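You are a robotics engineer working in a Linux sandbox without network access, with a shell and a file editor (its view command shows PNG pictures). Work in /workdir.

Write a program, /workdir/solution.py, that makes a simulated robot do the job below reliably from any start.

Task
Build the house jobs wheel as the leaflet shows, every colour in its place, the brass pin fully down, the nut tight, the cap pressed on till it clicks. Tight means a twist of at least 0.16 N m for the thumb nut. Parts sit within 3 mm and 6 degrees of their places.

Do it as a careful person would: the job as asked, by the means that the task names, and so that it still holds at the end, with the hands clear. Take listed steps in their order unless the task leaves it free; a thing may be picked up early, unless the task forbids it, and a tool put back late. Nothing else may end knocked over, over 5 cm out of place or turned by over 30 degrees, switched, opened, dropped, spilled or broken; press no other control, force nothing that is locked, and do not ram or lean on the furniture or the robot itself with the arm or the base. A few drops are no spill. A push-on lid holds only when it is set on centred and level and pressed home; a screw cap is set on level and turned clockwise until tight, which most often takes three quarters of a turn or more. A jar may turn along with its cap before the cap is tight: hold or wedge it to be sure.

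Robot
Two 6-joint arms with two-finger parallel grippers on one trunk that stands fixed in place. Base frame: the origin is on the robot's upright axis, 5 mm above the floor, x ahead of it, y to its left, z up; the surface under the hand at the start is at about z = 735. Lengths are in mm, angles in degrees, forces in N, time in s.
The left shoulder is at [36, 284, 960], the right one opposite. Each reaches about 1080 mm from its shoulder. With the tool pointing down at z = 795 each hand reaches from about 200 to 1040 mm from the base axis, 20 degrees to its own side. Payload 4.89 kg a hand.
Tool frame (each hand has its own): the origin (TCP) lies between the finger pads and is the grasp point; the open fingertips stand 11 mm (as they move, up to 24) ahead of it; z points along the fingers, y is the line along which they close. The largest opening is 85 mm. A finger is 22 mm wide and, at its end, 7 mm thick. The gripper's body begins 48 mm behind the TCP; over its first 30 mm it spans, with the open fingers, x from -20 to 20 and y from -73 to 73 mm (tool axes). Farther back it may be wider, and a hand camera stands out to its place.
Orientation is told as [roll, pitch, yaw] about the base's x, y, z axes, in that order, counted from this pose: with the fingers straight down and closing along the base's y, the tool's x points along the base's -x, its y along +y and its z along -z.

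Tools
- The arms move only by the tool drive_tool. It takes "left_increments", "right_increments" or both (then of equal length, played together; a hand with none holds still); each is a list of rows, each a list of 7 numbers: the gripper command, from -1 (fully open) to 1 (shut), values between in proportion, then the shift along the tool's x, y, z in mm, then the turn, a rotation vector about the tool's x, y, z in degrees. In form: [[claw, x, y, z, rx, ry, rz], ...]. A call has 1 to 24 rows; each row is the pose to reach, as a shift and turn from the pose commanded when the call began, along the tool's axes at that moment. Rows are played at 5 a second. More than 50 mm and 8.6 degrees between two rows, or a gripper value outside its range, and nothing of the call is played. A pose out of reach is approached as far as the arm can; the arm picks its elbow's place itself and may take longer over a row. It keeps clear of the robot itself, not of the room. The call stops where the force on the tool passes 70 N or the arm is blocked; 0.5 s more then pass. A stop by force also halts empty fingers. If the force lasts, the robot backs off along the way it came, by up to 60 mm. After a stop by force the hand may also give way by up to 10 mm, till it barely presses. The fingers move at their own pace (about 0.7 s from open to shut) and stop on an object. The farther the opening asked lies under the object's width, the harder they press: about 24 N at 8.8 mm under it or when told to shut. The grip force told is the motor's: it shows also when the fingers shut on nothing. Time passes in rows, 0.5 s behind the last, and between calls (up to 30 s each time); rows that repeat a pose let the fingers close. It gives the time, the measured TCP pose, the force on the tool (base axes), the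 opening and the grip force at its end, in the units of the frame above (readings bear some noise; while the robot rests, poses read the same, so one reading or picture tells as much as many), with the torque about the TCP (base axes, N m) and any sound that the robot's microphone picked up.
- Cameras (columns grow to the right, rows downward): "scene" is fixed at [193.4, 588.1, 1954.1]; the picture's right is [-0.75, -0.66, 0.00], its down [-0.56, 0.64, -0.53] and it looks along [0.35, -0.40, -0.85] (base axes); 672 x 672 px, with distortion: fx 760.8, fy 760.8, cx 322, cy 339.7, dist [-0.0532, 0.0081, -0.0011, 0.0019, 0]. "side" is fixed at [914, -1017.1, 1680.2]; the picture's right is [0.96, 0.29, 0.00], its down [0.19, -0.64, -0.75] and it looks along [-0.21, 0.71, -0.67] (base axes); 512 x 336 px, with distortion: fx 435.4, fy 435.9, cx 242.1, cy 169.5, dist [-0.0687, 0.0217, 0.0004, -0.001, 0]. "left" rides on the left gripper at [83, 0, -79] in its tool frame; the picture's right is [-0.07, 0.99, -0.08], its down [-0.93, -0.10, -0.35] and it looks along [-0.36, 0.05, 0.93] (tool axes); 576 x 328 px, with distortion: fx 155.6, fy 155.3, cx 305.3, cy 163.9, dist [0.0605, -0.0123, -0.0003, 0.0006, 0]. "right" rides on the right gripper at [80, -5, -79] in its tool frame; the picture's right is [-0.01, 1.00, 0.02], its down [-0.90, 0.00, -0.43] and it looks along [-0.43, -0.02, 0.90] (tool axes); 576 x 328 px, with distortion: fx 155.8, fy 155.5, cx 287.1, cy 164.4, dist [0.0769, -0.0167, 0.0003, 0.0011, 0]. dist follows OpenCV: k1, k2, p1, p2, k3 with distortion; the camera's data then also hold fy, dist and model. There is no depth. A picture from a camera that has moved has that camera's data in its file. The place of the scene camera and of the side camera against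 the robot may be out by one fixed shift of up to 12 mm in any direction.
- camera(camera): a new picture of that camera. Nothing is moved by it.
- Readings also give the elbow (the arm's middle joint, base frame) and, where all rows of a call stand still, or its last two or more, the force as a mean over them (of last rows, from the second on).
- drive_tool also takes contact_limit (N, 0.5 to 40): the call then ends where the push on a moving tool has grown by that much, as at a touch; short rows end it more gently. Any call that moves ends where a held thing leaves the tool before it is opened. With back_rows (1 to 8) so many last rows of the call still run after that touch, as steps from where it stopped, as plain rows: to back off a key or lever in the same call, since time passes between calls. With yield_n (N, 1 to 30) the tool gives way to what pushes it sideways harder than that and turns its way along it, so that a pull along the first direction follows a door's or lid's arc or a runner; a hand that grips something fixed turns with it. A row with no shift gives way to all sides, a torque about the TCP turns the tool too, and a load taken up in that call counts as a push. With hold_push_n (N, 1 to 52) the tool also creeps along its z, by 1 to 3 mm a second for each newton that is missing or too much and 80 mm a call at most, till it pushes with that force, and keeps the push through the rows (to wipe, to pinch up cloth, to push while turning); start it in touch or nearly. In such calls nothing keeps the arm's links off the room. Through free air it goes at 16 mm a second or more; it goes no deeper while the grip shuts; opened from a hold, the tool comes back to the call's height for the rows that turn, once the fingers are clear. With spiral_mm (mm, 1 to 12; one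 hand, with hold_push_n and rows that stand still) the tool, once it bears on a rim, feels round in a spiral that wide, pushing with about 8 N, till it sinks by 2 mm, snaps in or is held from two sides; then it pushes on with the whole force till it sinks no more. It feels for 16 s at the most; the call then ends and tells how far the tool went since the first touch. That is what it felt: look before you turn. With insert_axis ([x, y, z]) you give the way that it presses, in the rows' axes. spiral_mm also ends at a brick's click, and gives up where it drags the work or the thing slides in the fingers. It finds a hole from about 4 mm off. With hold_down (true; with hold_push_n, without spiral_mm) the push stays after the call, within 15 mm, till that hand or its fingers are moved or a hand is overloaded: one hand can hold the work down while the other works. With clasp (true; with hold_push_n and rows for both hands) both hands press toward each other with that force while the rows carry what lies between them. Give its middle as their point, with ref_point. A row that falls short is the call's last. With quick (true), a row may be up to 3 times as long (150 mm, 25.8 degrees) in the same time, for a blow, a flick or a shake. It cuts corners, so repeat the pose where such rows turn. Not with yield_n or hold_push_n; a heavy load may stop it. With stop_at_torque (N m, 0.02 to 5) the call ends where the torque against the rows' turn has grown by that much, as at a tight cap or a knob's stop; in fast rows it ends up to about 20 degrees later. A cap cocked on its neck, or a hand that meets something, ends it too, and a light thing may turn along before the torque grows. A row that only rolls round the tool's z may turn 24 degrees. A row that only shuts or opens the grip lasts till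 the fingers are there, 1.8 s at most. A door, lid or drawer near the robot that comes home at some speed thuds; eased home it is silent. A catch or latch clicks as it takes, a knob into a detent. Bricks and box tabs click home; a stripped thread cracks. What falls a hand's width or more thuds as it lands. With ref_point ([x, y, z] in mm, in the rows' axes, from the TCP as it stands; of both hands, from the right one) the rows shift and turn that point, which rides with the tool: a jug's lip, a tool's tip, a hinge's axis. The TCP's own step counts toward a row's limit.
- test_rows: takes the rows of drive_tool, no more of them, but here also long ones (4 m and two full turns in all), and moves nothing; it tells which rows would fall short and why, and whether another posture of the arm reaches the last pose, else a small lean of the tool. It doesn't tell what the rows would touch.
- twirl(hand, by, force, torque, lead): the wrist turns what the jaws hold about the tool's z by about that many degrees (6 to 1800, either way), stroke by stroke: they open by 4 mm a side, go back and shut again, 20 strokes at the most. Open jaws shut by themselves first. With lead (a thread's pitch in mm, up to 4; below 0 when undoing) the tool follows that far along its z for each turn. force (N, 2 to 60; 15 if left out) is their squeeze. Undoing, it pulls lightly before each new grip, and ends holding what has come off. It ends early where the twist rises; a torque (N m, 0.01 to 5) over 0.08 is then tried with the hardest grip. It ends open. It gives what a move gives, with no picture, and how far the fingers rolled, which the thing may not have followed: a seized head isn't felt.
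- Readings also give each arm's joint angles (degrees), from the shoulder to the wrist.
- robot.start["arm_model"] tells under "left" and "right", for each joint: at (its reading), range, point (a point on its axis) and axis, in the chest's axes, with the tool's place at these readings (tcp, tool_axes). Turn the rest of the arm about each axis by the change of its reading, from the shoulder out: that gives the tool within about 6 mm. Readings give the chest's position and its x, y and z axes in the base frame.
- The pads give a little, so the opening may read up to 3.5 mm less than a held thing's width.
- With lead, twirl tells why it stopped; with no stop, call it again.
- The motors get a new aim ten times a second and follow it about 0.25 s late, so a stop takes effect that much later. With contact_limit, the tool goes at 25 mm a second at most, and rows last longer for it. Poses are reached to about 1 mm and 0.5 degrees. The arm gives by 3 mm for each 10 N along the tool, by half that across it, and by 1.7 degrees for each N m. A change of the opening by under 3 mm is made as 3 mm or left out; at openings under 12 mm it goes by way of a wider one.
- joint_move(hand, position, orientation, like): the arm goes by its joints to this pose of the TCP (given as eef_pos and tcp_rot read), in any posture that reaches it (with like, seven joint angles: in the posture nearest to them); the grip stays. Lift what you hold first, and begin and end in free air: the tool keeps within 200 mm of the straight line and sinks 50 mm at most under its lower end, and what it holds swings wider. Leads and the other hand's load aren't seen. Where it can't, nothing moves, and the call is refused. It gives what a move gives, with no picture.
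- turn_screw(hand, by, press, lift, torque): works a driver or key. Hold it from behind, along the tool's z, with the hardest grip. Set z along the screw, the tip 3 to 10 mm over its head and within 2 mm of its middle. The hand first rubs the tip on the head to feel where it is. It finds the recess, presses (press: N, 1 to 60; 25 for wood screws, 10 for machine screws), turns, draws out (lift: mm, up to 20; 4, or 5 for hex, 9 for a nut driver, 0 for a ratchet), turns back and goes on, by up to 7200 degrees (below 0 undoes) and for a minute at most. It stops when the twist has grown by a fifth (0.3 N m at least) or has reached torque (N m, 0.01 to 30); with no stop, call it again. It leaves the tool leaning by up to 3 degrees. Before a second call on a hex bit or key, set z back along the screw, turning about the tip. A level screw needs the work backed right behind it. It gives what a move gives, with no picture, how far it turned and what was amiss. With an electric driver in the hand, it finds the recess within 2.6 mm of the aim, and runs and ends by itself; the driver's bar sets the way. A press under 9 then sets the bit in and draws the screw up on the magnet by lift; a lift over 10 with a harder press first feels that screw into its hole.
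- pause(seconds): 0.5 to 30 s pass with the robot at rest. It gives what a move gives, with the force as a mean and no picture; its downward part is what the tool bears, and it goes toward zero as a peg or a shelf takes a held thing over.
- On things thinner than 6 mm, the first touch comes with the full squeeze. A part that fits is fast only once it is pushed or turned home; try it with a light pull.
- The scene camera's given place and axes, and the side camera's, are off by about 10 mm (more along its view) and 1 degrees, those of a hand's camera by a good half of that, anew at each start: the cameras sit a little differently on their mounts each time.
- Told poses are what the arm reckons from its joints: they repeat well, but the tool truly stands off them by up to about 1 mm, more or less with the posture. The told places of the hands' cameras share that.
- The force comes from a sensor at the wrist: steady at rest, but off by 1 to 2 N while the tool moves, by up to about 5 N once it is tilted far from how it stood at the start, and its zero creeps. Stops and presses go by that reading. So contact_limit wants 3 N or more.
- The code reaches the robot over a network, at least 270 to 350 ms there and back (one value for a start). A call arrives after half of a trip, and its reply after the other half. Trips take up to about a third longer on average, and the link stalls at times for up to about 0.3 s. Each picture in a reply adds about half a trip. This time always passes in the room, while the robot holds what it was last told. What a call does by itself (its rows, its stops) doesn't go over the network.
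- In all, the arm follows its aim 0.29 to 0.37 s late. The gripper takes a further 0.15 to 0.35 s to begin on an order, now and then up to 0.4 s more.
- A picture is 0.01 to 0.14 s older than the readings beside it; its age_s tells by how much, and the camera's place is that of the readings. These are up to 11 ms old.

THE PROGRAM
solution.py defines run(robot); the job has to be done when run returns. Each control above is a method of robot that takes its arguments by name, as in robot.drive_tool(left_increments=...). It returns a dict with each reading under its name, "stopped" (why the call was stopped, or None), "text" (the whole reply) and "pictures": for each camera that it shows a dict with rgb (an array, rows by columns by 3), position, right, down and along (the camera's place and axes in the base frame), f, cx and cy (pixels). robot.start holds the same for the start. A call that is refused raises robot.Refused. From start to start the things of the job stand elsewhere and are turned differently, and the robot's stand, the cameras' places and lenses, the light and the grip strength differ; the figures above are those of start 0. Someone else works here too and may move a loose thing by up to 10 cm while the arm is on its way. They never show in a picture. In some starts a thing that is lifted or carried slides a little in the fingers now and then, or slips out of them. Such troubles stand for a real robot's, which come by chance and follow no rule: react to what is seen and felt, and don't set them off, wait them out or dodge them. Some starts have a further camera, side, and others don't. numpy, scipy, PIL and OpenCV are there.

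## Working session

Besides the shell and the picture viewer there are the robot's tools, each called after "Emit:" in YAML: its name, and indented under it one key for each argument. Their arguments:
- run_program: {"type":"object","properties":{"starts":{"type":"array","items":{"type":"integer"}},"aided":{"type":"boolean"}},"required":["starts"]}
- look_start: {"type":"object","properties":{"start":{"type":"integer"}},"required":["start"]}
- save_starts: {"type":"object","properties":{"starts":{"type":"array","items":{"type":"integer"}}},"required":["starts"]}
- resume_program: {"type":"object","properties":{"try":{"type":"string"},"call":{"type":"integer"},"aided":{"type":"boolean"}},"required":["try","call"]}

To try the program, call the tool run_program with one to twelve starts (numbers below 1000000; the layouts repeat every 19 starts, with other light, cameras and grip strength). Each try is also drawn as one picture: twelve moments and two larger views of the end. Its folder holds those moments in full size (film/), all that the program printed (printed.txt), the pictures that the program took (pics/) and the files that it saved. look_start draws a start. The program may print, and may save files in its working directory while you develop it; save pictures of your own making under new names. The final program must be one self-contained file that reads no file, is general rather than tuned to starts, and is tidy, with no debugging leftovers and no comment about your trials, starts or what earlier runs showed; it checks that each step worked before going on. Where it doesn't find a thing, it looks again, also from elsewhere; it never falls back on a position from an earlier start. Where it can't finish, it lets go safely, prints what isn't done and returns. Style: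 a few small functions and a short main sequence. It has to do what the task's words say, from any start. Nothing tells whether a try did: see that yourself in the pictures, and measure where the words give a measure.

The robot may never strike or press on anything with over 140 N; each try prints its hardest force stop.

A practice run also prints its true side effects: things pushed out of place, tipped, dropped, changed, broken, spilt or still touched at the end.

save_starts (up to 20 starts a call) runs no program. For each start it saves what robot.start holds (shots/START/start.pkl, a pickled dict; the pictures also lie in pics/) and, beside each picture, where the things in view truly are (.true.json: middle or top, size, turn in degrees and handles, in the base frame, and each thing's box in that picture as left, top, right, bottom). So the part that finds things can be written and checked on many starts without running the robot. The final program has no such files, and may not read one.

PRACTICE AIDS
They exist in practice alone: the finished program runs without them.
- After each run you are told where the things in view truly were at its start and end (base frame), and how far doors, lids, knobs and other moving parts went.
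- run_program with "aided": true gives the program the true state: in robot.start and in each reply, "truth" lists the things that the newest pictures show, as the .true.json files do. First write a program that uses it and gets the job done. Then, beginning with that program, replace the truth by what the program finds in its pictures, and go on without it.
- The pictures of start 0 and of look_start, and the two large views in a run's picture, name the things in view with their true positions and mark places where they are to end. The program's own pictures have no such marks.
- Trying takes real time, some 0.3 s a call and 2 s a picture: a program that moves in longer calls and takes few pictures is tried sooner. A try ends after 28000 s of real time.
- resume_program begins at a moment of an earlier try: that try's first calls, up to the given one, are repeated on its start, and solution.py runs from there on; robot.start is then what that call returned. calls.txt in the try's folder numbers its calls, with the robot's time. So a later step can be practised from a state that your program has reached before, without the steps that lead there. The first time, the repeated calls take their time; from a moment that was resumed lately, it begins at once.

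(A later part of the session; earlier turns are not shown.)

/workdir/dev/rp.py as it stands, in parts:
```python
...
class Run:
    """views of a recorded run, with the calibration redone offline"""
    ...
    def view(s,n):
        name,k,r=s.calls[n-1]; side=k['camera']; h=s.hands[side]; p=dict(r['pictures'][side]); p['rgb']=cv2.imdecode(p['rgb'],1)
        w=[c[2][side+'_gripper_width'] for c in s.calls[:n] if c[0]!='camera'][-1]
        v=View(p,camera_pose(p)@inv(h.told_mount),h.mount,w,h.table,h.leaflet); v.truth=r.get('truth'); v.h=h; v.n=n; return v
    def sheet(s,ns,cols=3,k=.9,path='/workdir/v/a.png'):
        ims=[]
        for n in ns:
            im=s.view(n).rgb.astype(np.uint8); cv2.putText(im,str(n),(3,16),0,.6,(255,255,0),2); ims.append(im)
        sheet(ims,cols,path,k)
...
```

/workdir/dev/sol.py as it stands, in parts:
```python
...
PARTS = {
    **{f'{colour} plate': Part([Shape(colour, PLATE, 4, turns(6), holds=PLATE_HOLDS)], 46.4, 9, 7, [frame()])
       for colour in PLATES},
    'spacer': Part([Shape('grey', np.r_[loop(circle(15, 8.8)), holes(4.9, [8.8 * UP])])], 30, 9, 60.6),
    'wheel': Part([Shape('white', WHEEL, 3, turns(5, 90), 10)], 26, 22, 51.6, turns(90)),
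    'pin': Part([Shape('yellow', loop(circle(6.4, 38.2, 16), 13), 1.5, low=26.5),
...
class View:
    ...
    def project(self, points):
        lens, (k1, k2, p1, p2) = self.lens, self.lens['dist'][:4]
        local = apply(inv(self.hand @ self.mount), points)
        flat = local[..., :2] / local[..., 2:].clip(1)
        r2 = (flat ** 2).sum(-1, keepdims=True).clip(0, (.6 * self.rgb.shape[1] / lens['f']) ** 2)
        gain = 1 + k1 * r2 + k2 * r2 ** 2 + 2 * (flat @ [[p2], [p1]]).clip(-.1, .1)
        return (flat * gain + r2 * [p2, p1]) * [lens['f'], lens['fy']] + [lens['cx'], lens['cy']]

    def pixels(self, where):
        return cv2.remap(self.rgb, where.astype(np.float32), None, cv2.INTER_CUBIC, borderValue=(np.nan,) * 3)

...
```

Emit:
run_program:
  starts: [100,101,102,103,104,105,106,107,108,109,110,111]
  aided: true

```text
start 100: the program ran to its end; ended at 1286 s after 608 calls; force stops 0; side effects: none; picture: runs/023_start100/film.png
truly, at the start (base frame, mm): jobs board middle [655.0, 72.0, 772.0], turned -95.0 degrees; alarms plate middle [881.0, 325.0, 737.0], turned 6.0 degrees; bins plate middle [425.0, 413.0, 737.0], turned 53.0 degrees; hob plate middle [608.0, 355.0, 737.0], turned -86.0 degrees; dishes plate middle [693.0, 332.0, 737.0], turned -101.0 degrees; spacer middle [437.0, -363.0, 737.0], turned -22.0 degrees; rota wheel middle [739.0, -193.0, 744.0], turned -81.0 degrees; washer middle [690.0, -411.0, 735.0], turned 50.0 degrees; room peg middle [412.0, -184.0, 750.0], turned -46.0 degrees; room peg middle [726.0, -361.0, 750.0], turned -30.0 degrees; room peg middle [501.0, -296.0, 750.0], turned -102.0 degrees; room peg middle [608.0, -181.0, 750.0], turned 170.0 degrees; stop pin middle [530.0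, -225.0, 752.0], turned -91.0 degrees; thumb nut middle [658.0, -309.0, 740.0], turned 75.0 degrees; end cap middle [935.0, -218.0, 740.0], turned 28.0 degrees; peg holder middle [562.0, -235.0, 742.0], turned -91.0 degrees
truly, at the end (base frame, mm): jobs board middle [661.0, 82.0, 772.0], turned -96.0 degrees; alarms plate middle [741.0, 74.0, 752.0], turned -96.0 degrees; bins plate middle [635.0, -13.0, 752.0], turned 174.0 degrees; hob plate middle [549.0, 94.0, 752.0], turned 84.0 degrees; dishes plate middle [655.0, 181.0, 752.0], turned -6.0 degrees; spacer middle [645.0, 84.0, 752.0], turned 17.0 degrees; rota wheel middle [645.0, 84.0, 768.0], turned -96.0 degrees; washer middle [645.0, 84.0, 783.0], turned 92.0 degrees; room peg middle [412.0, -184.0, 750.0], turned -46.0 degrees; room peg middle [726.0, -361.0, 750.0], turned -30.0 degrees; room peg middle [501.0, -296.0, 750.0], turned -102.0 degrees; room peg middle [608.0, -181.0, 750.0], turned 170.0 degrees; stop pin middle [669.0, 55.0, 759.0], turned -143.0 degrees; thumb nut middle [645.0, 84.0, 793.0], turned -120.0 degrees; end cap middle [623.0, 72.0, 773.0], turned -49.0 degrees; peg holder middle [562.0, -235.0, 742.0], turned -91.0 degrees
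Not done: cap, blue peg, green peg, yellow peg, red peg (the cap could not be fitted).
real 1447 clock 1285.3 troubles 11 drops 3 spirals 2 snap 0

start 101: the program ran to its end; ended at 1159 s after 586 calls; force stops 0; side effects: none; picture: runs/023_start101/film.png
truly, at the start (base frame, mm): jobs board middle [657.0, -5.0, 773.0], turned -103.0 degrees; alarms plate middle [906.0, 279.0, 743.0], turned 135.0 degrees; bins plate middle [456.0, 271.0, 743.0], turned -73.0 degrees; hob plate middle [707.0, 281.0, 743.0], turned 103.0 degrees; dishes plate middle [547.0, 290.0, 743.0], turned 115.0 degrees; spacer middle [366.0, -208.0, 743.0], turned -41.0 degrees; rota wheel middle [754.0, -312.0, 749.0], turned 178.0 degrees; washer middle [462.0, -335.0, 741.0], turned 173.0 degrees; room peg middle [510.0, -217.0, 754.0], turned 144.0 degrees; room peg middle [654.0, -455.0, 754.0], turned -176.0 degrees; room peg middle [907.0, -318.0, 754.0], turned -174.0 degrees; room peg middle [449.0, 123.0, 754.0], turned 32.0 degrees; stop pin middle [614.0, -198.0, 756.0], turned 92.0 degrees; thumb nut middle [894.0, -429.0, 745.0], turned 101.0 degrees; end cap middle [414.0, -275.0, 745.0], turned 27.0 degrees; peg holder middle [599.0, -355.0, 747.0], turned -109.0 degrees
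truly, at the end (base frame, mm): jobs board middle [656.0, -5.0, 773.0], turned -105.0 degrees; alarms plate middle [726.0, -24.0, 756.0], turned -105.0 degrees; bins plate middle [620.0, -85.0, 756.0], turned 165.0 degrees; hob plate middle [559.0, 20.0, 756.0], turned 75.0 degrees; dishes plate middle [664.0, 82.0, 756.0], turned -15.0 degrees; spacer middle [642.0, -1.0, 756.0], turned -26.0 degrees; rota wheel middle [642.0, -1.0, 770.0], turned 166.0 degrees; washer middle [642.0, -1.0, 783.0], turned -172.0 degrees; room peg middle [510.0, -217.0, 754.0], turned 144.0 degrees; room peg middle [654.0, -455.0, 754.0], turned -176.0 degrees; room peg middle [907.0, -318.0, 754.0], turned -174.0 degrees; room peg middle [449.0, 123.0, 754.0], turned 32.0 degrees; stop pin middle [659.0, -30.0, 762.0], turned 31.0 degrees; thumb nut middle [642.0, -1.0, 792.0], turned 102.0 degrees; end cap middle [414.0, -275.0, 745.0], turned 27.0 degrees; peg holder middle [599.0, -355.0, 747.0], turned -109.0 degrees
Not done: nut, cap, blue peg, green peg, yellow peg, red peg (the nut was not found).
real 1115 clock 1158.8 troubles 3 drops 3 spirals 1 snap 0

start 102: the program ran to its end; ended at 1079 s after 518 calls; force stops 0; side effects: none; picture: runs/023_start102/film.png
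truly, at the start (base frame, mm): jobs board middle [657.0, -115.0, 780.0], turned -95.0 degrees; dishes plate middle [810.0, 200.0, 745.0], turned 77.0 degrees; bins plate middle [479.0, 142.0, 745.0], turned -109.0 degrees; hob plate middle [592.0, 176.0, 745.0], turned 79.0 degrees; alarms plate middle [703.0, 129.0, 745.0], turned -101.0 degrees; spacer middle [929.0, -450.0, 745.0], turned -146.0 degrees; rota wheel middle [709.0, -361.0, 752.0], turned -88.0 degrees; washer middle [302.0, -208.0, 743.0], turned 123.0 degrees; room peg middle [420.0, -190.0, 758.0], turned -86.0 degrees; room peg middle [582.0, -387.0, 758.0], turned 77.0 degrees; room peg middle [485.0, -448.0, 758.0], turned -75.0 degrees; room peg middle [332.0, -353.0, 758.0], turned -105.0 degrees; stop pin middle [590.0, -624.0, 760.0], turned 134.0 degrees; thumb nut middle [370.0, -461.0, 748.0], turned -102.0 degrees; end cap middle [726.0, -514.0, 748.0], turned 43.0 degrees; peg holder middle [546.0, -406.0, 750.0], turned -81.0 degrees
truly, at the end (base frame, mm): jobs board middle [657.0, -116.0, 780.0], turned -95.0 degrees; dishes plate middle [739.0, -123.0, 760.0], turned -95.0 degrees; bins plate middle [632.0, -212.0, 760.0], turned 175.0 degrees; hob plate middle [543.0, -105.0, 760.0], turned 85.0 degrees; alarms plate middle [650.0, -17.0, 760.0], turned -5.0 degrees; spacer middle [642.0, -114.0, 760.0], turned 151.0 degrees; rota wheel middle [642.0, -114.0, 776.0], turned -95.0 degrees; washer middle [641.0, -115.0, 791.0], turned 123.0 degrees; room peg middle [701.0, -120.0, 779.0], turned -96.0 degrees; room peg middle [636.0, -173.0, 779.0], turned 101.0 degrees; room peg middle [582.0, -109.0, 779.0], turned -46.0 degrees; room peg middle [647.0, -55.0, 779.0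], turned -48.0 degrees; stop pin middle [666.0, -144.0, 767.0], turned 133.0 degrees; thumb nut middle [641.0, -115.0, 802.0], turned -175.0 degrees; end cap middle [641.0, -115.0, 818.0], turned 79.0 degrees; peg holder middle [546.0, -406.0, 750.0], turned -81.0 degrees
real 1157 clock 1078.4 troubles 2 drops 2 spirals 0 snap 1

start 103: the program ran to its end; ended at 903 s after 424 calls; force stops 0; side effects: none; picture: runs/023_start103/film.png
truly, at the start (base frame, mm): jobs board middle [807.0, 54.0, 779.0], turned -90.0 degrees; alarms plate middle [992.0, 337.0, 747.0], turned -91.0 degrees; bins plate middle [899.0, 279.0, 747.0], turned -76.0 degrees; hob plate middle [742.0, 349.0, 747.0], turned -66.0 degrees; dishes plate middle [588.0, 300.0, 747.0], turned 22.0 degrees; spacer middle [1033.0, -382.0, 747.0], turned -100.0 degrees; rota wheel middle [878.0, -231.0, 753.0], turned -83.0 degrees; washer middle [858.0, -434.0, 745.0], turned -50.0 degrees; room peg middle [714.0, -395.0, 759.0], turned -143.0 degrees; room peg middle [656.0, -357.0, 759.0], turned 23.0 degrees; room peg middle [795.0, -127.0, 759.0], turned -90.0 degrees; room peg middle [586.0, 112.0, 759.0], turned -50.0 degrees; stop pin middle [939.0, -377.0, 761.0], turned 176.0 degrees; thumb nut middle [817.0, -348.0, 750.0], turned 113.0 degrees; end cap middle [788.0, -457.0, 750.0], turned -143.0 degrees; peg holder middle [714.0, -241.0, 752.0], turned -90.0 degrees
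truly, at the end (base frame, mm): jobs board middle [807.0, 54.0, 779.0], turned -90.0 degrees; alarms plate middle [880.0, 55.0, 761.0], turned -90.0 degrees; bins plate middle [792.0, -35.0, 761.0], turned 180.0 degrees; hob plate middle [705.0, 54.0, 761.0], turned 90.0 degrees; dishes plate middle [792.0, 141.0, 761.0], turned 0.0 degrees; spacer middle [792.0, 54.0, 761.0], turned -70.0 degrees; rota wheel middle [793.0, 54.0, 776.0], turned -90.0 degrees; washer middle [793.0, 54.0, 788.0], turned -5.0 degrees; room peg middle [846.0, 54.0, 778.0], turned -98.0 degrees; room peg middle [793.0, 1.0, 777.0], turned 65.0 degrees; room peg middle [739.0, 54.0, 778.0], turned -77.0 degrees; room peg middle [793.0, 108.0, 777.0], turned -81.0 degrees; stop pin middle [817.0, 29.0, 767.0], turned 123.0 degrees; thumb nut middle [792.0, 54.0, 798.0], turned 143.0 degrees; end cap middle [792.0, 54.0, 813.0], turned -113.0 degrees
real 1004 clock 902.9 troubles 0 drops 0 spirals 0 snap 1

start 104: the program ran to its end; ended at 1088 s after 515 calls; force stops 0; side effects: none; picture: runs/023_start104/film.png
truly, at the start (base frame, mm): jobs board middle [646.0, -90.0, 770.0], turned -103.0 degrees; dishes plate middle [391.0, 108.0, 736.0], turned 7.0 degrees; bins plate middle [864.0, 203.0, 736.0], turned -73.0 degrees; hob plate middle [775.0, 156.0, 736.0], turned -106.0 degrees; alarms plate middle [633.0, 189.0, 736.0], turned -101.0 degrees; spacer middle [509.0, -563.0, 736.0], turned 4.0 degrees; rota wheel middle [696.0, -349.0, 743.0], turned -81.0 degrees; washer middle [846.0, -458.0, 734.0], turned 127.0 degrees; room peg middle [823.0, -544.0, 749.0], turned 25.0 degrees; room peg middle [543.0, -548.0, 749.0], turned -107.0 degrees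; room peg middle [661.0, -540.0, 749.0], turned 56.0 degrees; room peg middle [451.0, -276.0, 749.0], turned -67.0 degrees; stop pin middle [866.0, -400.0, 751.0], turned 23.0 degrees; thumb nut middle [719.0, -547.0, 739.0], turned -126.0 degrees; end cap middle [691.0, -518.0, 739.0], turned -24.0 degrees; peg holder middle [569.0, -410.0, 741.0], turned -76.0 degrees
truly, at the end (base frame, mm): jobs board middle [646.0, -92.0, 770.0], turned -103.0 degrees; dishes plate middle [722.0, -108.0, 751.0], turned -103.0 degrees; bins plate middle [611.0, -179.0, 751.0], turned 167.0 degrees; hob plate middle [539.0, -67.0, 751.0], turned 77.0 degrees; alarms plate middle [651.0, 3.0, 751.0], turned -13.0 degrees; spacer middle [631.0, -88.0, 751.0], turned 39.0 degrees; rota wheel middle [631.0, -88.0, 767.0], turned -13.0 degrees; washer middle [631.0, -88.0, 780.0], turned 160.0 degrees; room peg middle [686.0, -101.0, 769.0], turned 49.0 degrees; room peg middle [618.0, -144.0, 769.0], turned -44.0 degrees; room peg middle [575.0, -76.0, 769.0], turned 100.0 degrees; room peg middle [643.0, -32.0, 769.0], turned -34.0 degrees; stop pin middle [650.0, -119.0, 757.0], turned 73.0 degrees; thumb nut middle [631.0, -88.0, 791.0], turned 169.0 degrees; end cap middle [631.0, -88.0, 807.0], turned -6.0 degrees; peg holder middle [569.0, -410.0, 741.0], turned -76.0 degrees
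real 1220 clock 1087.9 troubles 2 drops 2 spirals 2 snap 1

start 105: the program ran to its end; ended at 949 s after 442 calls; force stops 0; side effects: none; picture: runs/023_start105/film.png
truly, at the start (base frame, mm): jobs board middle [809.0, 93.0, 774.0], turned -92.0 degrees; alarms plate middle [870.0, 339.0, 740.0], turned -95.0 degrees; bins plate middle [781.0, 335.0, 740.0], turned -80.0 degrees; hob plate middle [605.0, 328.0, 740.0], turned -22.0 degrees; dishes plate middle [956.0, 361.0, 740.0], turned -97.0 degrees; spacer middle [655.0, -230.0, 740.0], turned -179.0 degrees; rota wheel middle [864.0, -221.0, 747.0], turned -76.0 degrees; washer middle [805.0, -450.0, 738.0], turned 154.0 degrees; room peg middle [562.0, -119.0, 753.0], turned -61.0 degrees; room peg middle [613.0, -33.0, 753.0], turned 66.0 degrees; room peg middle [808.0, -397.0, 753.0], turned 47.0 degrees; room peg middle [676.0, -374.0, 753.0], turned 26.0 degrees; stop pin middle [886.0, -357.0, 755.0], turned -71.0 degrees; thumb nut middle [1010.0, -383.0, 743.0], turned 127.0 degrees; end cap middle [957.0, -333.0, 744.0], turned 3.0 degrees; peg holder middle [727.0, -222.0, 758.0], turned -62.0 degrees
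truly, at the end (base frame, mm): jobs board middle [809.0, 93.0, 774.0], turned -92.0 degrees; alarms plate middle [888.0, 91.0, 755.0], turned -92.0 degrees; bins plate middle [790.0, -1.0, 755.0], turned 178.0 degrees; hob plate middle [701.0, 97.0, 755.0], turned 88.0 degrees; dishes plate middle [797.0, 187.0, 755.0], turned -2.0 degrees; spacer middle [794.0, 94.0, 755.0], turned -152.0 degrees; rota wheel middle [794.0, 94.0, 771.0], turned -92.0 degrees; washer middle [794.0, 94.0, 784.0], turned -176.0 degrees; room peg middle [851.0, 92.0, 773.0], turned -34.0 degrees; room peg middle [792.0, 37.0, 773.0], turned 79.0 degrees; room peg middle [737.0, 96.0, 773.0], turned 90.0 degrees; room peg middle [796.0, 151.0, 773.0], turned 101.0 degrees; stop pin middle [819.0, 66.0, 761.0], turned -104.0 degrees; thumb nut middle [794.0, 94.0, 795.0], turned -142.0 degrees; end cap middle [794.0, 94.0, 811.0], turned 31.0 degrees
real 1135 clock 948.7 troubles 0 drops 0 spirals 0 snap 1

start 106: the program ran to its end; ended at 936 s after 421 calls; force stops 0; side effects: none; picture: runs/023_start106/film.png
truly, at the start (base frame, mm): jobs board middle [690.0, 27.0, 782.0], turned -107.0 degrees; alarms plate middle [865.0, 273.0, 747.0], turned -90.0 degrees; bins plate middle [757.0, 307.0, 747.0], turned 89.0 degrees; hob plate middle [508.0, 297.0, 747.0], turned 124.0 degrees; dishes plate middle [665.0, 298.0, 747.0], turned 83.0 degrees; spacer middle [916.0, -356.0, 747.0], turned -141.0 degrees; rota wheel middle [741.0, -271.0, 754.0], turned -57.0 degrees; washer middle [660.0, -423.0, 745.0], turned -178.0 degrees; room peg middle [792.0, -391.0, 760.0], turned -145.0 degrees; room peg middle [486.0, -150.0, 760.0], turned 159.0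 degrees; room peg middle [495.0, -292.0, 760.0], turned 48.0 degrees; room peg middle [617.0, -157.0, 760.0], turned 71.0 degrees; stop pin middle [668.0, -427.0, 768.0], turned -145.0 degrees; thumb nut middle [504.0, -456.0, 750.0], turned -139.0 degrees; end cap middle [946.0, -303.0, 750.0], turned 52.0 degrees; peg holder middle [588.0, -328.0, 766.0], turned -96.0 degrees
truly, at the end (base frame, mm): jobs board middle [690.0, 28.0, 782.0], turned -107.0 degrees; alarms plate middle [770.0, 4.0, 762.0], turned -107.0 degrees; bins plate middle [646.0, -62.0, 762.0], turned 164.0 degrees; hob plate middle [581.0, 61.0, 762.0], turned 73.0 degrees; dishes plate middle [703.0, 127.0, 762.0], turned -16.0 degrees; spacer middle [675.0, 32.0, 762.0], turned -112.0 degrees; rota wheel middle [675.0, 33.0, 779.0], turned -17.0 degrees; washer middle [675.0, 33.0, 793.0], turned -129.0 degrees; room peg middle [732.0, 16.0, 781.0], turned -105.0 degrees; room peg middle [658.0, -24.0, 781.0], turned 173.0 degrees; room peg middle [618.0, 50.0, 781.0], turned 76.0 degrees; room peg middle [692.0, 90.0, 781.0], turned 84.0 degrees; stop pin middle [693.0, -2.0, 769.0], turned -32.0 degrees; thumb nut middle [675.0, 32.0, 804.0], turned -58.0 degrees; end cap middle [675.0, 32.0, 821.0], turned 97.0 degrees; peg holder middle [588.0, -328.0, 766.0], turned -96.0 degrees
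real 1043 clock 935.9 troubles 0 drops 0 spirals 0 snap 1

start 107: the program ran to its end; ended at 973 s after 431 calls; force stops 0; side effects: none; picture: runs/023_start107/film.png
truly, at the start (base frame, mm): jobs board middle [662.0, 106.0, 768.0], turned -111.0 degrees; dishes plate middle [892.0, 454.0, 735.0], turned -132.0 degrees; bins plate middle [511.0, 403.0, 735.0], turned 8.0 degrees; hob plate middle [777.0, 378.0, 735.0], turned -106.0 degrees; alarms plate middle [679.0, 345.0, 735.0], turned -107.0 degrees; spacer middle [911.0, -252.0, 735.0], turned 113.0 degrees; rota wheel middle [725.0, -213.0, 742.0], turned -90.0 degrees; washer middle [461.0, -150.0, 734.0], turned -104.0 degrees; room peg middle [585.0, -407.0, 748.0], turned -179.0 degrees; room peg middle [712.0, -395.0, 748.0], turned -130.0 degrees; room peg middle [417.0, -167.0, 748.0], turned 106.0 degrees; room peg middle [434.0, -123.0, 748.0], turned 11.0 degrees; stop pin middle [588.0, -347.0, 750.0], turned -55.0 degrees; thumb nut middle [871.0, -305.0, 738.0], turned -116.0 degrees; end cap middle [757.0, -349.0, 738.0], turned 158.0 degrees; peg holder middle [528.0, -162.0, 740.0], turned -83.0 degrees
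truly, at the end (base frame, mm): jobs board middle [660.0, 108.0, 768.0], turned -112.0 degrees; dishes plate middle [730.0, 80.0, 749.0], turned -112.0 degrees; bins plate middle [614.0, 30.0, 749.0], turned 158.0 degrees; hob plate middle [563.0, 146.0, 749.0], turned 68.0 degrees; alarms plate middle [679.0, 196.0, 749.0], turned -22.0 degrees; spacer middle [647.0, 113.0, 749.0], turned 152.0 degrees; rota wheel middle [646.0, 114.0, 764.0], turned -22.0 degrees; washer middle [646.0, 114.0, 778.0], turned -52.0 degrees; room peg middle [697.0, 93.0, 766.0], turned -144.0 degrees; room peg middle [626.0, 64.0, 767.0], turned -93.0 degrees; room peg middle [596.0, 135.0, 766.0], turned 117.0 degrees; room peg middle [667.0, 165.0, 766.0], turned 21.0 degrees; stop pin middle [659.0, 81.0, 756.0], turned 62.0 degrees; thumb nut middle [646.0, 113.0, 787.0], turned 76.0 degrees; end cap middle [646.0, 113.0, 803.0], turned -162.0 degrees; peg holder middle [528.0, -162.0, 740.0], turned -83.0 degrees
real 1069 clock 973.1 troubles 0 drops 0 spirals 1 snap 1

start 108: the program ran to its end; ended at 933 s after 433 calls; force stops 0; side effects: none; picture: runs/023_start108/film.png
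truly, at the start (base frame, mm): 
truly, at the end (base frame, mm): 
real 1036 clock 932.5 troubles 0 drops 0 spirals 0 snap 1

start 109: the program ran to its end; ended at 917 s after 437 calls; force stops 0; side effects: none; picture: runs/023_start109/film.png
truly, at the start (base frame, mm): jobs board middle [638.0, 42.0, 773.0], turned -87.0 degrees; alarms plate middle [351.0, 267.0, 738.0], turned 84.0 degrees; bins plate middle [791.0, 325.0, 738.0], turned -91.0 degrees; hob plate middle [697.0, 321.0, 738.0], turned 85.0 degrees; dishes plate middle [535.0, 292.0, 738.0], turned 84.0 degrees; spacer middle [389.0, -229.0, 738.0], turned 7.0 degrees; rota wheel middle [721.0, -230.0, 745.0], turned 2.0 degrees; washer middle [824.0, -344.0, 735.0], turned 91.0 degrees; room peg middle [642.0, -426.0, 751.0], turned -107.0 degrees; room peg middle [436.0, -178.0, 751.0], turned 88.0 degrees; room peg middle [724.0, -383.0, 751.0], turned 62.0 degrees; room peg middle [477.0, -395.0, 751.0], turned 144.0 degrees; stop pin middle [810.0, -472.0, 753.0], turned -133.0 degrees; thumb nut middle [480.0, -223.0, 740.0], turned -5.0 degrees; end cap middle [875.0, -249.0, 741.0], turned -95.0 degrees; peg holder middle [575.0, -254.0, 742.0], turned 86.0 degrees
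truly, at the end (base frame, mm): jobs board middle [638.0, 42.0, 773.0], turned -87.0 degrees; alarms plate middle [721.0, 47.0, 753.0], turned -86.0 degrees; bins plate middle [628.0, -58.0, 753.0], turned -177.0 degrees; hob plate middle [524.0, 35.0, 753.0], turned 94.0 degrees; dishes plate middle [616.0, 139.0, 753.0], turned 4.0 degrees; spacer middle [623.0, 42.0, 753.0], turned 27.0 degrees; rota wheel middle [623.0, 42.0, 769.0], turned 4.0 degrees; washer middle [623.0, 41.0, 784.0], turned 125.0 degrees; room peg middle [683.0, 46.0, 771.0], turned -59.0 degrees; room peg middle [627.0, -18.0, 771.0], turned 121.0 degrees; room peg middle [563.0, 37.0, 772.0], turned 111.0 degrees; room peg middle [618.0, 101.0, 771.0], turned -148.0 degrees; stop pin middle [652.0, 16.0, 759.0], turned -99.0 degrees; thumb nut middle [622.0, 41.0, 794.0], turned -51.0 degrees; end cap middle [622.0, 41.0, 811.0], turned -63.0 degrees; peg holder middle [575.0, -254.0, 742.0], turned 86.0 degrees
real 1085 clock 916.4 troubles 0 drops 0 spirals 0 snap 1

start 110: the program ran to its end; ended at 1081 s after 481 calls; force stops 0; side effects: none; picture: runs/023_start110/film.png
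truly, at the start (base frame, mm): jobs board middle [561.0, -2.0, 777.0], turned -87.0 degrees; alarms plate middle [474.0, 236.0, 743.0], turned -166.0 degrees; bins plate middle [781.0, 212.0, 743.0], turned 94.0 degrees; hob plate middle [668.0, 239.0, 743.0], turned 69.0 degrees; dishes plate middle [923.0, 316.0, 743.0], turned 106.0 degrees; spacer middle [760.0, -524.0, 743.0], turned 145.0 degrees; rota wheel middle [765.0, -320.0, 750.0], turned -72.0 degrees; washer middle [952.0, -364.0, 741.0], turned -41.0 degrees; room peg middle [770.0, -455.0, 756.0], turned -1.0 degrees; room peg middle [493.0, -341.0, 756.0], turned 0.0 degrees; room peg middle [835.0, -22.0, 756.0], turned -74.0 degrees; room peg middle [624.0, -204.0, 749.0], turned 142.0 degrees; stop pin middle [505.0, -297.0, 758.0], turned 139.0 degrees; thumb nut middle [887.0, -492.0, 745.0], turned -45.0 degrees; end cap middle [757.0, -107.0, 746.0], turned 95.0 degrees; peg holder middle [587.0, -347.0, 748.0], turned -79.0 degrees
truly, at the end (base frame, mm): jobs board middle [560.0, -2.0, 777.0], turned -87.0 degrees; alarms plate middle [640.0, 2.0, 757.0], turned -87.0 degrees; bins plate middle [549.0, -99.0, 757.0], turned -177.0 degrees; hob plate middle [449.0, -7.0, 757.0], turned 93.0 degrees; dishes plate middle [540.0, 93.0, 757.0], turned 3.0 degrees; rota wheel middle [545.0, -2.0, 774.0], turned 2.0 degrees; washer middle [545.0, -3.0, 788.0], turned -70.0 degrees; room peg middle [603.0, 0.0, 776.0], turned 45.0 degrees; room peg middle [547.0, -60.0, 776.0], turned 46.0 degrees; room peg middle [487.0, -4.0, 776.0], turned -56.0 degrees; room peg middle [543.0, 56.0, 776.0], turned 6.0 degrees; stop pin middle [572.0, -28.0, 764.0], turned 105.0 degrees; thumb nut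 middle [545.0, -2.0, 798.0], turned 172.0 degrees; end cap middle [545.0, -2.0, 814.0], turned 111.0 degrees; peg holder middle [587.0, -347.0, 748.0], turned -79.0 degrees
real 1170 clock 1080.6 troubles 1 drops 0 spirals 0 snap 1

start 111: the program ran to its end; ended at 896 s after 431 calls; force stops 0; side effects: none; picture: runs/023_start111/film.png
truly, at the start (base frame, mm): jobs board middle [757.0, 41.0, 770.0], turned -88.0 degrees; dishes plate middle [968.0, 440.0, 738.0], turned 29.0 degrees; bins plate middle [621.0, 356.0, 738.0], turned -86.0 degrees; hob plate middle [774.0, 453.0, 738.0], turned -82.0 degrees; alarms plate middle [470.0, 198.0, 738.0], turned -101.0 degrees; spacer middle [1047.0, -236.0, 738.0], turned 5.0 degrees; rota wheel middle [824.0, -217.0, 744.0], turned -70.0 degrees; washer middle [888.0, -355.0, 736.0], turned -130.0 degrees; room peg middle [598.0, -394.0, 750.0], turned -25.0 degrees; room peg middle [579.0, -136.0, 750.0], turned -70.0 degrees; room peg middle [602.0, -261.0, 750.0], turned 127.0 degrees; room peg middle [810.0, -326.0, 750.0], turned 173.0 degrees; stop pin middle [824.0, -398.0, 752.0], turned -151.0 degrees; thumb nut middle [559.0, -342.0, 740.0], turned -179.0 degrees; end cap middle [1028.0, -185.0, 741.0], turned 94.0 degrees; peg holder middle [678.0, -242.0, 742.0], turned -84.0 degrees
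truly, at the end (base frame, mm): jobs board middle [757.0, 43.0, 770.0], turned -88.0 degrees; dishes plate middle [833.0, 44.0, 752.0], turned -88.0 degrees; bins plate middle [744.0, -48.0, 752.0], turned -178.0 degrees; hob plate middle [651.0, 39.0, 752.0], turned 92.0 degrees; alarms plate middle [740.0, 133.0, 752.0], turned 2.0 degrees; spacer middle [742.0, 43.0, 752.0], turned 22.0 degrees; rota wheel middle [742.0, 43.0, 767.0], turned -89.0 degrees; washer middle [742.0, 42.0, 780.0], turned -100.0 degrees; room peg middle [797.0, 43.0, 769.0], turned 4.0 degrees; room peg middle [743.0, -12.0, 769.0], turned -38.0 degrees; room peg middle [688.0, 42.0, 769.0], turned 160.0 degrees; room peg middle [741.0, 98.0, 769.0], turned -142.0 degrees; stop pin middle [767.0, 17.0, 758.0], turned -165.0 degrees; thumb nut middle [742.0, 42.0, 790.0], turned 41.0 degrees; end cap middle [742.0, 42.0, 806.0], turned 66.0 degrees; peg holder middle [678.0, -242.0, 742.0], turned -84.0 degrees
real 1050 clock 896.1 troubles 0 drops 0 spirals 0 snap 1
```

```bash
cd /workdir; awk '/===== cap/{f=1} f' runs/023_start100/log.txt | grep -v -E "locate|match" | cut -c1-170 | head -42; echo; awk '/===== nut/{f=1} f' runs/023_start101/log.txt | grep -v -E "locate|match"| cut -c1-190 | head -24; grep -h "TROUBLE" runs/023_start10[01]/log.txt | cut -c1-120
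```

```text
 385   798 ===== cap
 389   808 seek cap 0.86 [ 932.5  -220.    731.45] ([ 934.09 -217.92  731.45] 0)
 389   808 plan 24.30 13.68 (90.00 -15.00 -60.00)
 392   816   truth-part [ 0.96 -0.08  0.56] [935.0, -218.0, 740.0] yaw 28.00 tilt 0
 396   827     > r [617.3, 8.4, 875.5] F [1.1, -0.2, 0.2] Tz -0.07 w 0.00 stopped in row 18: the held thing left the tool
 398   830 TROUBLE stopped in row 18 (right hand): the held thing left the tool; the commanded pose is now the measured one
 398   830 ===== cap
 431   886 seek cap 0.73 [669.09 -10.51 755.74] None
 435   897 seek cap 0.65 [649.92 -34.57 744.23] None
 439   906 seek cap 0.60 [744.42  89.93 744.23] ([669.66  -9.82 755.62] 0)
 443   913 seek cap 0.60 [669.66  -9.82 755.62] None
 447   924 seek cap 0.60 [744.42  89.93 744.23] ([669.72  -9.25 756.24] 0)
 451   930 seek cap 0.60 [669.72  -9.25 756.24] ([668.96  -9.11 756.7 ] 0)
 451   930 plan 46.00 35.61 (-75.00 -15.00 60.00)
 453   935   truth-part [ 0.82  0.24 -0.01] [670.0, -9.0, 764.0] yaw -177.00 tilt 90
 458   945 board 1.00 [-0.45 -0.15 -0.04]
 460   948   truth-held [-0.15  0.42 -0.07] [637.0, 74.0, 833.0] yaw -109.00 tilt 87
 462   952     > l contac=4 [637.7, 73.2, 841.3] F [0.1, 0.0, 1.7] Tz -0.02 w 15.60 stopped in row 7: CONTACT
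 463   955     > l hold_p=18.0 [638.4, 73.1, 840.9] F [-0.5, 0.5, 18.3] Tz -0.03 w 15.60 
 464   972     > l hold_p=18.0 spiral=3 [642.2, 75.8, 840.3] F [-2.9, 0.1, 6.5] Tz 0.01 w 15.60 went: [3.6, 2.7, -0.6]
 464   972 sink 3.83
 466   974 board 1.00 [0.22 0.08 0.02]
 468   977   truth-held [-0.29  0.41  0.71] [637.0, 74.0, 833.0] yaw -110.00 tilt 91
 470   981     > l contac=4 [638.2, 73.4, 841.0] F [-0.4, -0.1, 1.9] Tz 0.00 w 15.60 stopped in row 7: CONTACT
 471   984     > l hold_p=18.0 [638.7, 71.9, 841.0] F [-0.7, -0.9, 18.1] Tz -0.01 w 15.60 
 472  1001     > l hold_p=18.0 spiral=3 [633.8, 67.5, 829.1] F [-0.3, -0.3, 2.8] Tz -0.03 w 15.60 went: [-5.2, -4.5, -11.6] | stopped in row 2: it sank and bears again, o
 472  1001 sink -7.37
 472  1001 home [-3.77 -5.91 -6.37]
 477  1011 pressed -5.30 False
 478  1013 ===== cap
 496  1046 seek cap 0.65 [649.92 -34.57 744.23] ([652.8  -24.87 746.26] 0)
 496  1046 plan 133.57 128.81 (-90.00 -0.00 75.00)
 498  1051   truth-part [-29.81  96.38  18.91] [623.0, 72.0, 773.0] yaw -49.00 tilt 0
 500  1056     > l contac=4 [653.3, -24.7, 780.3] F [0.9, -0.5, 0.7] Tz -0.01 w 27.60 stopped in row 11: CONTACT
 500  1056 TROUBLE the fingers met something
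 500  1056 ===== cap
 504  1066 seek cap 0.65 [649.92 -34.57 744.23] None
 508  1076 seek cap 0.62 [653.85 -24.07 745.12] ([652.76 -24.42 747.07] 0)
 508  1076 plan 137.15 131.51 (-45.00 -0.00 30.00)
 510  1080   truth-part [-29.57  96.42  17.89] [623.0, 72.0, 773.0] yaw -49.00 tilt 0
 512  1085     > l contac=4 [652.4, -24.4, 780.1] F [-2.1, 0.6, 5.5] Tz 0.01 w 27.60 stopped in row 11: CONTACT
 512  1085 TROUBLE the fingers met something

 371   702 ===== nut
 375   712 seek nut 0.53 [ 892.   -430.    738.52] ([ 893.75 -429.36  738.52] 0)
 375   712 plan 0.35 0.19 (-15.00 -0.00 60.00)
 377   716   truth-part [ 0.31  0.04 -0.12] [894.0, -429.0, 745.0] yaw 101.00 tilt 0
 382   728 board 0.99 [-0.01 -0.04 -0.03]
 384   730 in hand 1.00 [-0.   -0.01  1.56 -0.   -0.    0.  ]
 384   730   truth-held [ 1.42  1.24 -1.33] [644.0, -1.0, 829.0] yaw 142.00 tilt 1
 386   734     > r contac=4 [641.8, -2.2, 835.2] F [-0.5, 0.1, -0.6] Tz 0.01 w 24.40 stopped in row 7: CONTACT
 387   737     > r hold_p=8.0 [642.0, -2.1, 820.3] F [-2.3, -0.8, -1.5] Tz -0.02 w 24.40 
 387   737 sink -7.87
 387   737 home [-0.02  0.11 -0.22]
 390   744 board 1.00 [ 0.93  0.95 -0.15]
 425   867     > r stop_a=0.25 [641.9, -1.2, 815.0] F [-0.1, 0.2, 0.6] Tz -0.19 w 24.40 stopped in row 9: the torque grew by the amount asked
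 430   880     > r stop_a=0.25 [642.0, -1.3, 815.1] F [0.1, 0.5, 0.8] Tz 0.09 w 24.80 stopped in row 4: the torque grew by the amount asked
 434   887     > r stop_a=0.25 [641.9, -1.3, 815.1] F [0.1, 0.2, 0.1] Tz 0.08 w 24.80 stopped in row 4: the torque grew by the amount asked
 438   894     > r stop_a=0.25 [641.9, -1.3, 815.1] F [0.4, 0.2, 0.8] Tz 0.08 w 24.80 stopped in row 4: the torque grew by the amount asked
 442   901     > r stop_a=0.25 [641.9, -1.2, 815.1] F [0.7, 0.1, 0.7] Tz 0.08 w 24.80 stopped in row 3: the torque grew by the amount asked
 446   908     > r stop_a=0.25 [641.9, -1.2, 815.1] F [0.4, 0.5, 0.5] Tz 0.09 w 24.80 stopped in row 4: the torque grew by the amount asked
 450   915     > r stop_a=0.25 [641.8, -1.2, 815.1] F [-0.1, 0.6, 0.2] Tz 0.09 w 24.80 stopped in row 4: the torque grew by the amount asked
 453   920 ===== nut
 472   956 seek nut 0.32 [ 918.   -320.    738.52] None
 476   964 seek nut 0.26 [526.89  15.43 749.17] None
 480   970 seek nut 0.24 [532.89  37.43 749.17] None
 514  1031 seek nut 0.32 [ 916.   -318.    738.52] None
 124   246 TROUBLE stopped in row 4 (left hand): the held thing left the tool; the commanded pose is now the measured on
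 166   326 TROUBLE stopped in row 21 (left hand): the held thing left the tool; the commanded pose is now the measured o
 398   830 TROUBLE stopped in row 18 (right hand): the held thing left the tool; the commanded pose is now the measured 
 500  1056 TROUBLE the fingers met something
 512  1085 TROUBLE the fingers met something
 528  1120 TROUBLE the fingers met something
 538  1141 TROUBLE the part has moved
 566  1197 TROUBLE the fingers met something
 584  1234 TROUBLE the part has moved
 594  1254 TROUBLE the part has moved
 606  1279 TROUBLE the fingers met something
 106   214 TROUBLE stopped in row 7 (left hand): the held thing left the tool; the commanded pose is now the measured on
 191   384 TROUBLE stopped in row 7 (left hand): the held thing left the tool; the commanded pose is now the measured on
 276   538 TROUBLE stopped in row 5 (right hand): the held thing left the tool; the commanded pose is now the measured o
```

```bash
cd /workdir/dev; cat > t70.py <<'E'
from rp import *
r=Run('023_start101')
for i in range(417,440):
    nm,k,rep=r.calls[i-1]
    if nm!='camera': print(i,len(k['right_increments']),'%.2f'%k['right_increments'][0][0],rep['right_eef_pos'],rep['right_tcp_rot'],'F',rep['right_ft_force'],'T',rep['right_torque'],rep['right_gripper_width'],rep['right_grip_force'],(rep['stopped'] or '')[:30])
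print(r.calls[424][2]['stopped'])
last=None
for i,(nm,k,rep) in enumerate(r.calls):
    if nm=='camera' and 380<i<480:
        s=str([(t['centre'],t['yaw']) for t in rep['truth'] if t['name'] in('jobs board','thumb nut')])
        if s!=last and len(s)>50: print(i+1,s); last=s
E
OMP_NUM_THREADS=1 python t70.py; cd ..; grep -h -A1 "stop_a" runs/019*/log.txt runs/022*/log.txt runs/023*/log.txt | grep -E "tight" | awk '{printf "%s/%s ", $4,$5}'; grep -c stop_a runs/019*/log.txt runs/022*/log.txt runs/023*/log.txt | awk -F: '{printf "%s ",$2}'
```

```text
417 2 1.00 [642.3, -1.7, 816.8] [-0.2, 0.1, -173.5] F [0.6, -0.1, -0.2] T [-0.04, 0.04, -0.03] 25.2 29.3 
418 14 1.00 [642.1, -1.8, 816.3] [0.0, -0.1, 25.4] F [0.0, 0.6, 1.0] T [-0.03, -0.07, 0.01] 24.4 27.8 
419 14 1.00 [642.0, -1.6, 815.9] [0.0, 0.3, -135.4] F [-0.1, 0.1, 0.1] T [-0.04, -0.08, 0.02] 24.4 28.8 
420 2 0.12 [642.0, -1.6, 815.9] [0.0, 0.3, -135.4] F [0.0, 0.2, 0.2] T [-0.03, -0.05, 0.0] 37.7 0.1 
421 24 0.12 [642.0, -1.5, 815.9] [0.0, -0.3, 44.5] F [0.5, 0.1, 0.0] T [0.0, 0.04, -0.01] 37.7 0.0 
422 20 0.12 [642.3, -1.4, 816.0] [-0.3, 0.1, -173.6] F [-0.1, 0.3, 0.4] T [-0.04, -0.04, 0.01] 37.7 0.1 
423 2 1.00 [642.3, -1.6, 816.1] [-0.3, 0.1, -173.2] F [-0.2, -0.3, 0.9] T [-0.09, -0.11, -0.03] 25.2 28.8 
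424 14 1.00 [641.6, -1.7, 815.5] [0.0, -0.3, 25.3] F [-3.2, -1.2, 1.3] T [-0.07, 0.01, 0.04] 24.4 28.8 
425 14 1.00 [641.9, -1.2, 815.0] [0.2, 0.0, -55.6] F [-0.1, 0.2, 0.6] T [0.02, 0.03, -0.19] 24.4 28.9 stopped in row 9 (right hand):
426 2 0.12 [641.9, -1.2, 815.0] [0.2, 0.0, -55.5] F [0.2, 0.1, 0.2] T [-0.02, -0.01, -0.02] 37.7 0.1 
427 24 0.12 [641.9, -1.1, 815.1] [-0.1, 0.2, 126.2] F [0.3, 0.3, 0.0] T [-0.04, 0.03, -0.02] 37.7 0.0 
428 9 0.12 [642.0, -1.0, 815.1] [-0.1, 0.2, -173.4] F [0.1, 0.2, 0.1] T [-0.01, 0.03, 0.02] 37.7 0.1 
429 2 1.00 [642.1, -1.4, 815.1] [0.0, 0.2, -173.5] F [0.9, -1.2, 0.5] T [-0.1, 0.07, 0.0] 26.0 28.5 
430 14 1.00 [642.0, -1.3, 815.1] [0.0, 0.2, 166.4] F [0.1, 0.5, 0.8] T [-0.07, -0.01, 0.09] 24.8 29.1 stopped in row 4 (right hand):
431 2 0.12 [642.0, -1.3, 815.1] [0.0, 0.2, 166.5] F [0.2, 0.7, 0.8] T [-0.09, 0.0, -0.02] 37.9 0.1 
432 4 0.12 [642.0, -1.3, 815.0] [0.0, 0.2, -173.7] F [-0.3, -0.5, 1.0] T [0.1, -0.06, -0.02] 37.9 0.1 
433 2 1.00 [642.0, -1.4, 815.1] [0.0, 0.2, -173.8] F [0.1, -0.8, 1.2] T [0.06, -0.03, -0.02] 26.0 29.1 
434 14 1.00 [641.9, -1.3, 815.1] [0.0, 0.2, 167.0] F [0.1, 0.2, 0.1] T [-0.03, -0.01, 0.08] 24.8 29.2 stopped in row 4 (right hand):
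435 2 0.12 [642.0, -1.3, 815.1] [0.0, 0.2, 167.0] F [0.3, 0.2, -0.1] T [-0.01, 0.02, -0.02] 37.7 0.1 
436 4 0.12 [642.0, -1.3, 815.1] [0.0, 0.2, -173.8] F [0.4, 0.4, 0.4] T [-0.03, 0.04, 0.01] 37.7 0.0 
437 2 1.00 [642.0, -1.3, 815.1] [0.0, 0.2, -173.8] F [0.4, 0.1, 0.5] T [-0.06, 0.02, 0.0] 26.0 28.4 
438 14 1.00 [641.9, -1.3, 815.1] [0.0, 0.2, 166.4] F [0.4, 0.2, 0.8] T [-0.02, -0.01, 0.08] 24.8 28.7 stopped in row 4 (right hand):
439 2 0.12 [641.9, -1.3, 815.1] [0.0, 0.2, 166.4] F [0.4, 0.2, 0.8] T [-0.03, 0.02, -0.02] 37.9 0.0 
stopped in row 9 (right hand): the torque grew by the amount asked; the commanded pose is now the measured one
382 [([655.0, -6.0, 773.0], -105.0), ([643.0, -2.0, 860.0], 142.0)]
384 [([655.0, -6.0, 773.0], -105.0), ([644.0, -1.0, 829.0], 142.0)]
390 [([656.0, -6.0, 773.0], -105.0), ([642.0, -2.0, 799.0], 142.0)]
456 [([656.0, -5.0, 773.0], -105.0), ([642.0, -1.0, 792.0], 102.0)]
-7.48/0.29 -8.42/0.24 -8.04/0.26 -7.86/0.23 -9.41/0.28 -5.94/0.27 -7.04/0.30 -5.66/0.31 -8.71/0.31 -5.38/0.30 -6.72/0.30 -9.68/0.27 -7.79/0.30 -5.73/0.31 -8.64/0.29 -9.82/0.30 -7.83/0.29 -7.11/0.24 -8.01/0.32 -9.19/0.28 -7.74/0.33 -8.58/0.30 -5.77/0.29 -6.64/0.27 -10.80/0.26 -7.75/0.27 -6.37/0.29 -9.05/0.31 -10.17/0.31 -8.53/0.34 -7.81/0.28 1 1 1 1 1 1 1 1 1 1 1 1 1 1 1 1 1 1 1 1 1 7 1 1 1 1 1 1 1 1 1 1 
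```

```bash
cd /workdir/dev; cat > t71.py <<'E'
from rp import *
r=Run('023_start100'); s=PARTS['cap'].shapes[0]; ims=[]
for n in (387,389,392,429,431,441,443,449,451,453,458,460,468,494,496,502,504,508):
    try: v=r.view(n)
    except Exception: continue
    t=[t for t in v.truth if t['name']=='end cap']
    if not t: continue
    t=t[0]; c=v.project(np.array([t['centre']]))[0]; half=22*v.lens['f']/norm(v.eye-t['centre'])
    g=np.linspace(-half,half,240); im=np.nan_to_num(v.pixels(np.stack(np.meshgrid(g,g),-1)+c)).clip(0,255).astype(np.uint8)
    cv2.putText(im,f"{n} {t['tilt']} {t['yaw']}",(3,14),0,.5,(255,0,0),1); ims.append(im)
    if n in(387,429): print(t)
sheet(ims,6,'/workdir/v/a.png',1)
E
OMP_NUM_THREADS=1 python t71.py
```

```text
{'name': 'end cap', 'centre': [935.0, -218.0, 740.0], 'size': [16.0, 16.0, 16.0], 'yaw': 28.0, 'tilt': 0, 'foot_top_z': [732.0, 748.0]}
{'name': 'end cap', 'centre': [670.0, -9.0, 764.0], 'size': [16.0, 16.0, 16.0], 'yaw': -177.0, 'tilt': 90, 'foot_top_z': [755.0, 774.0]}
```

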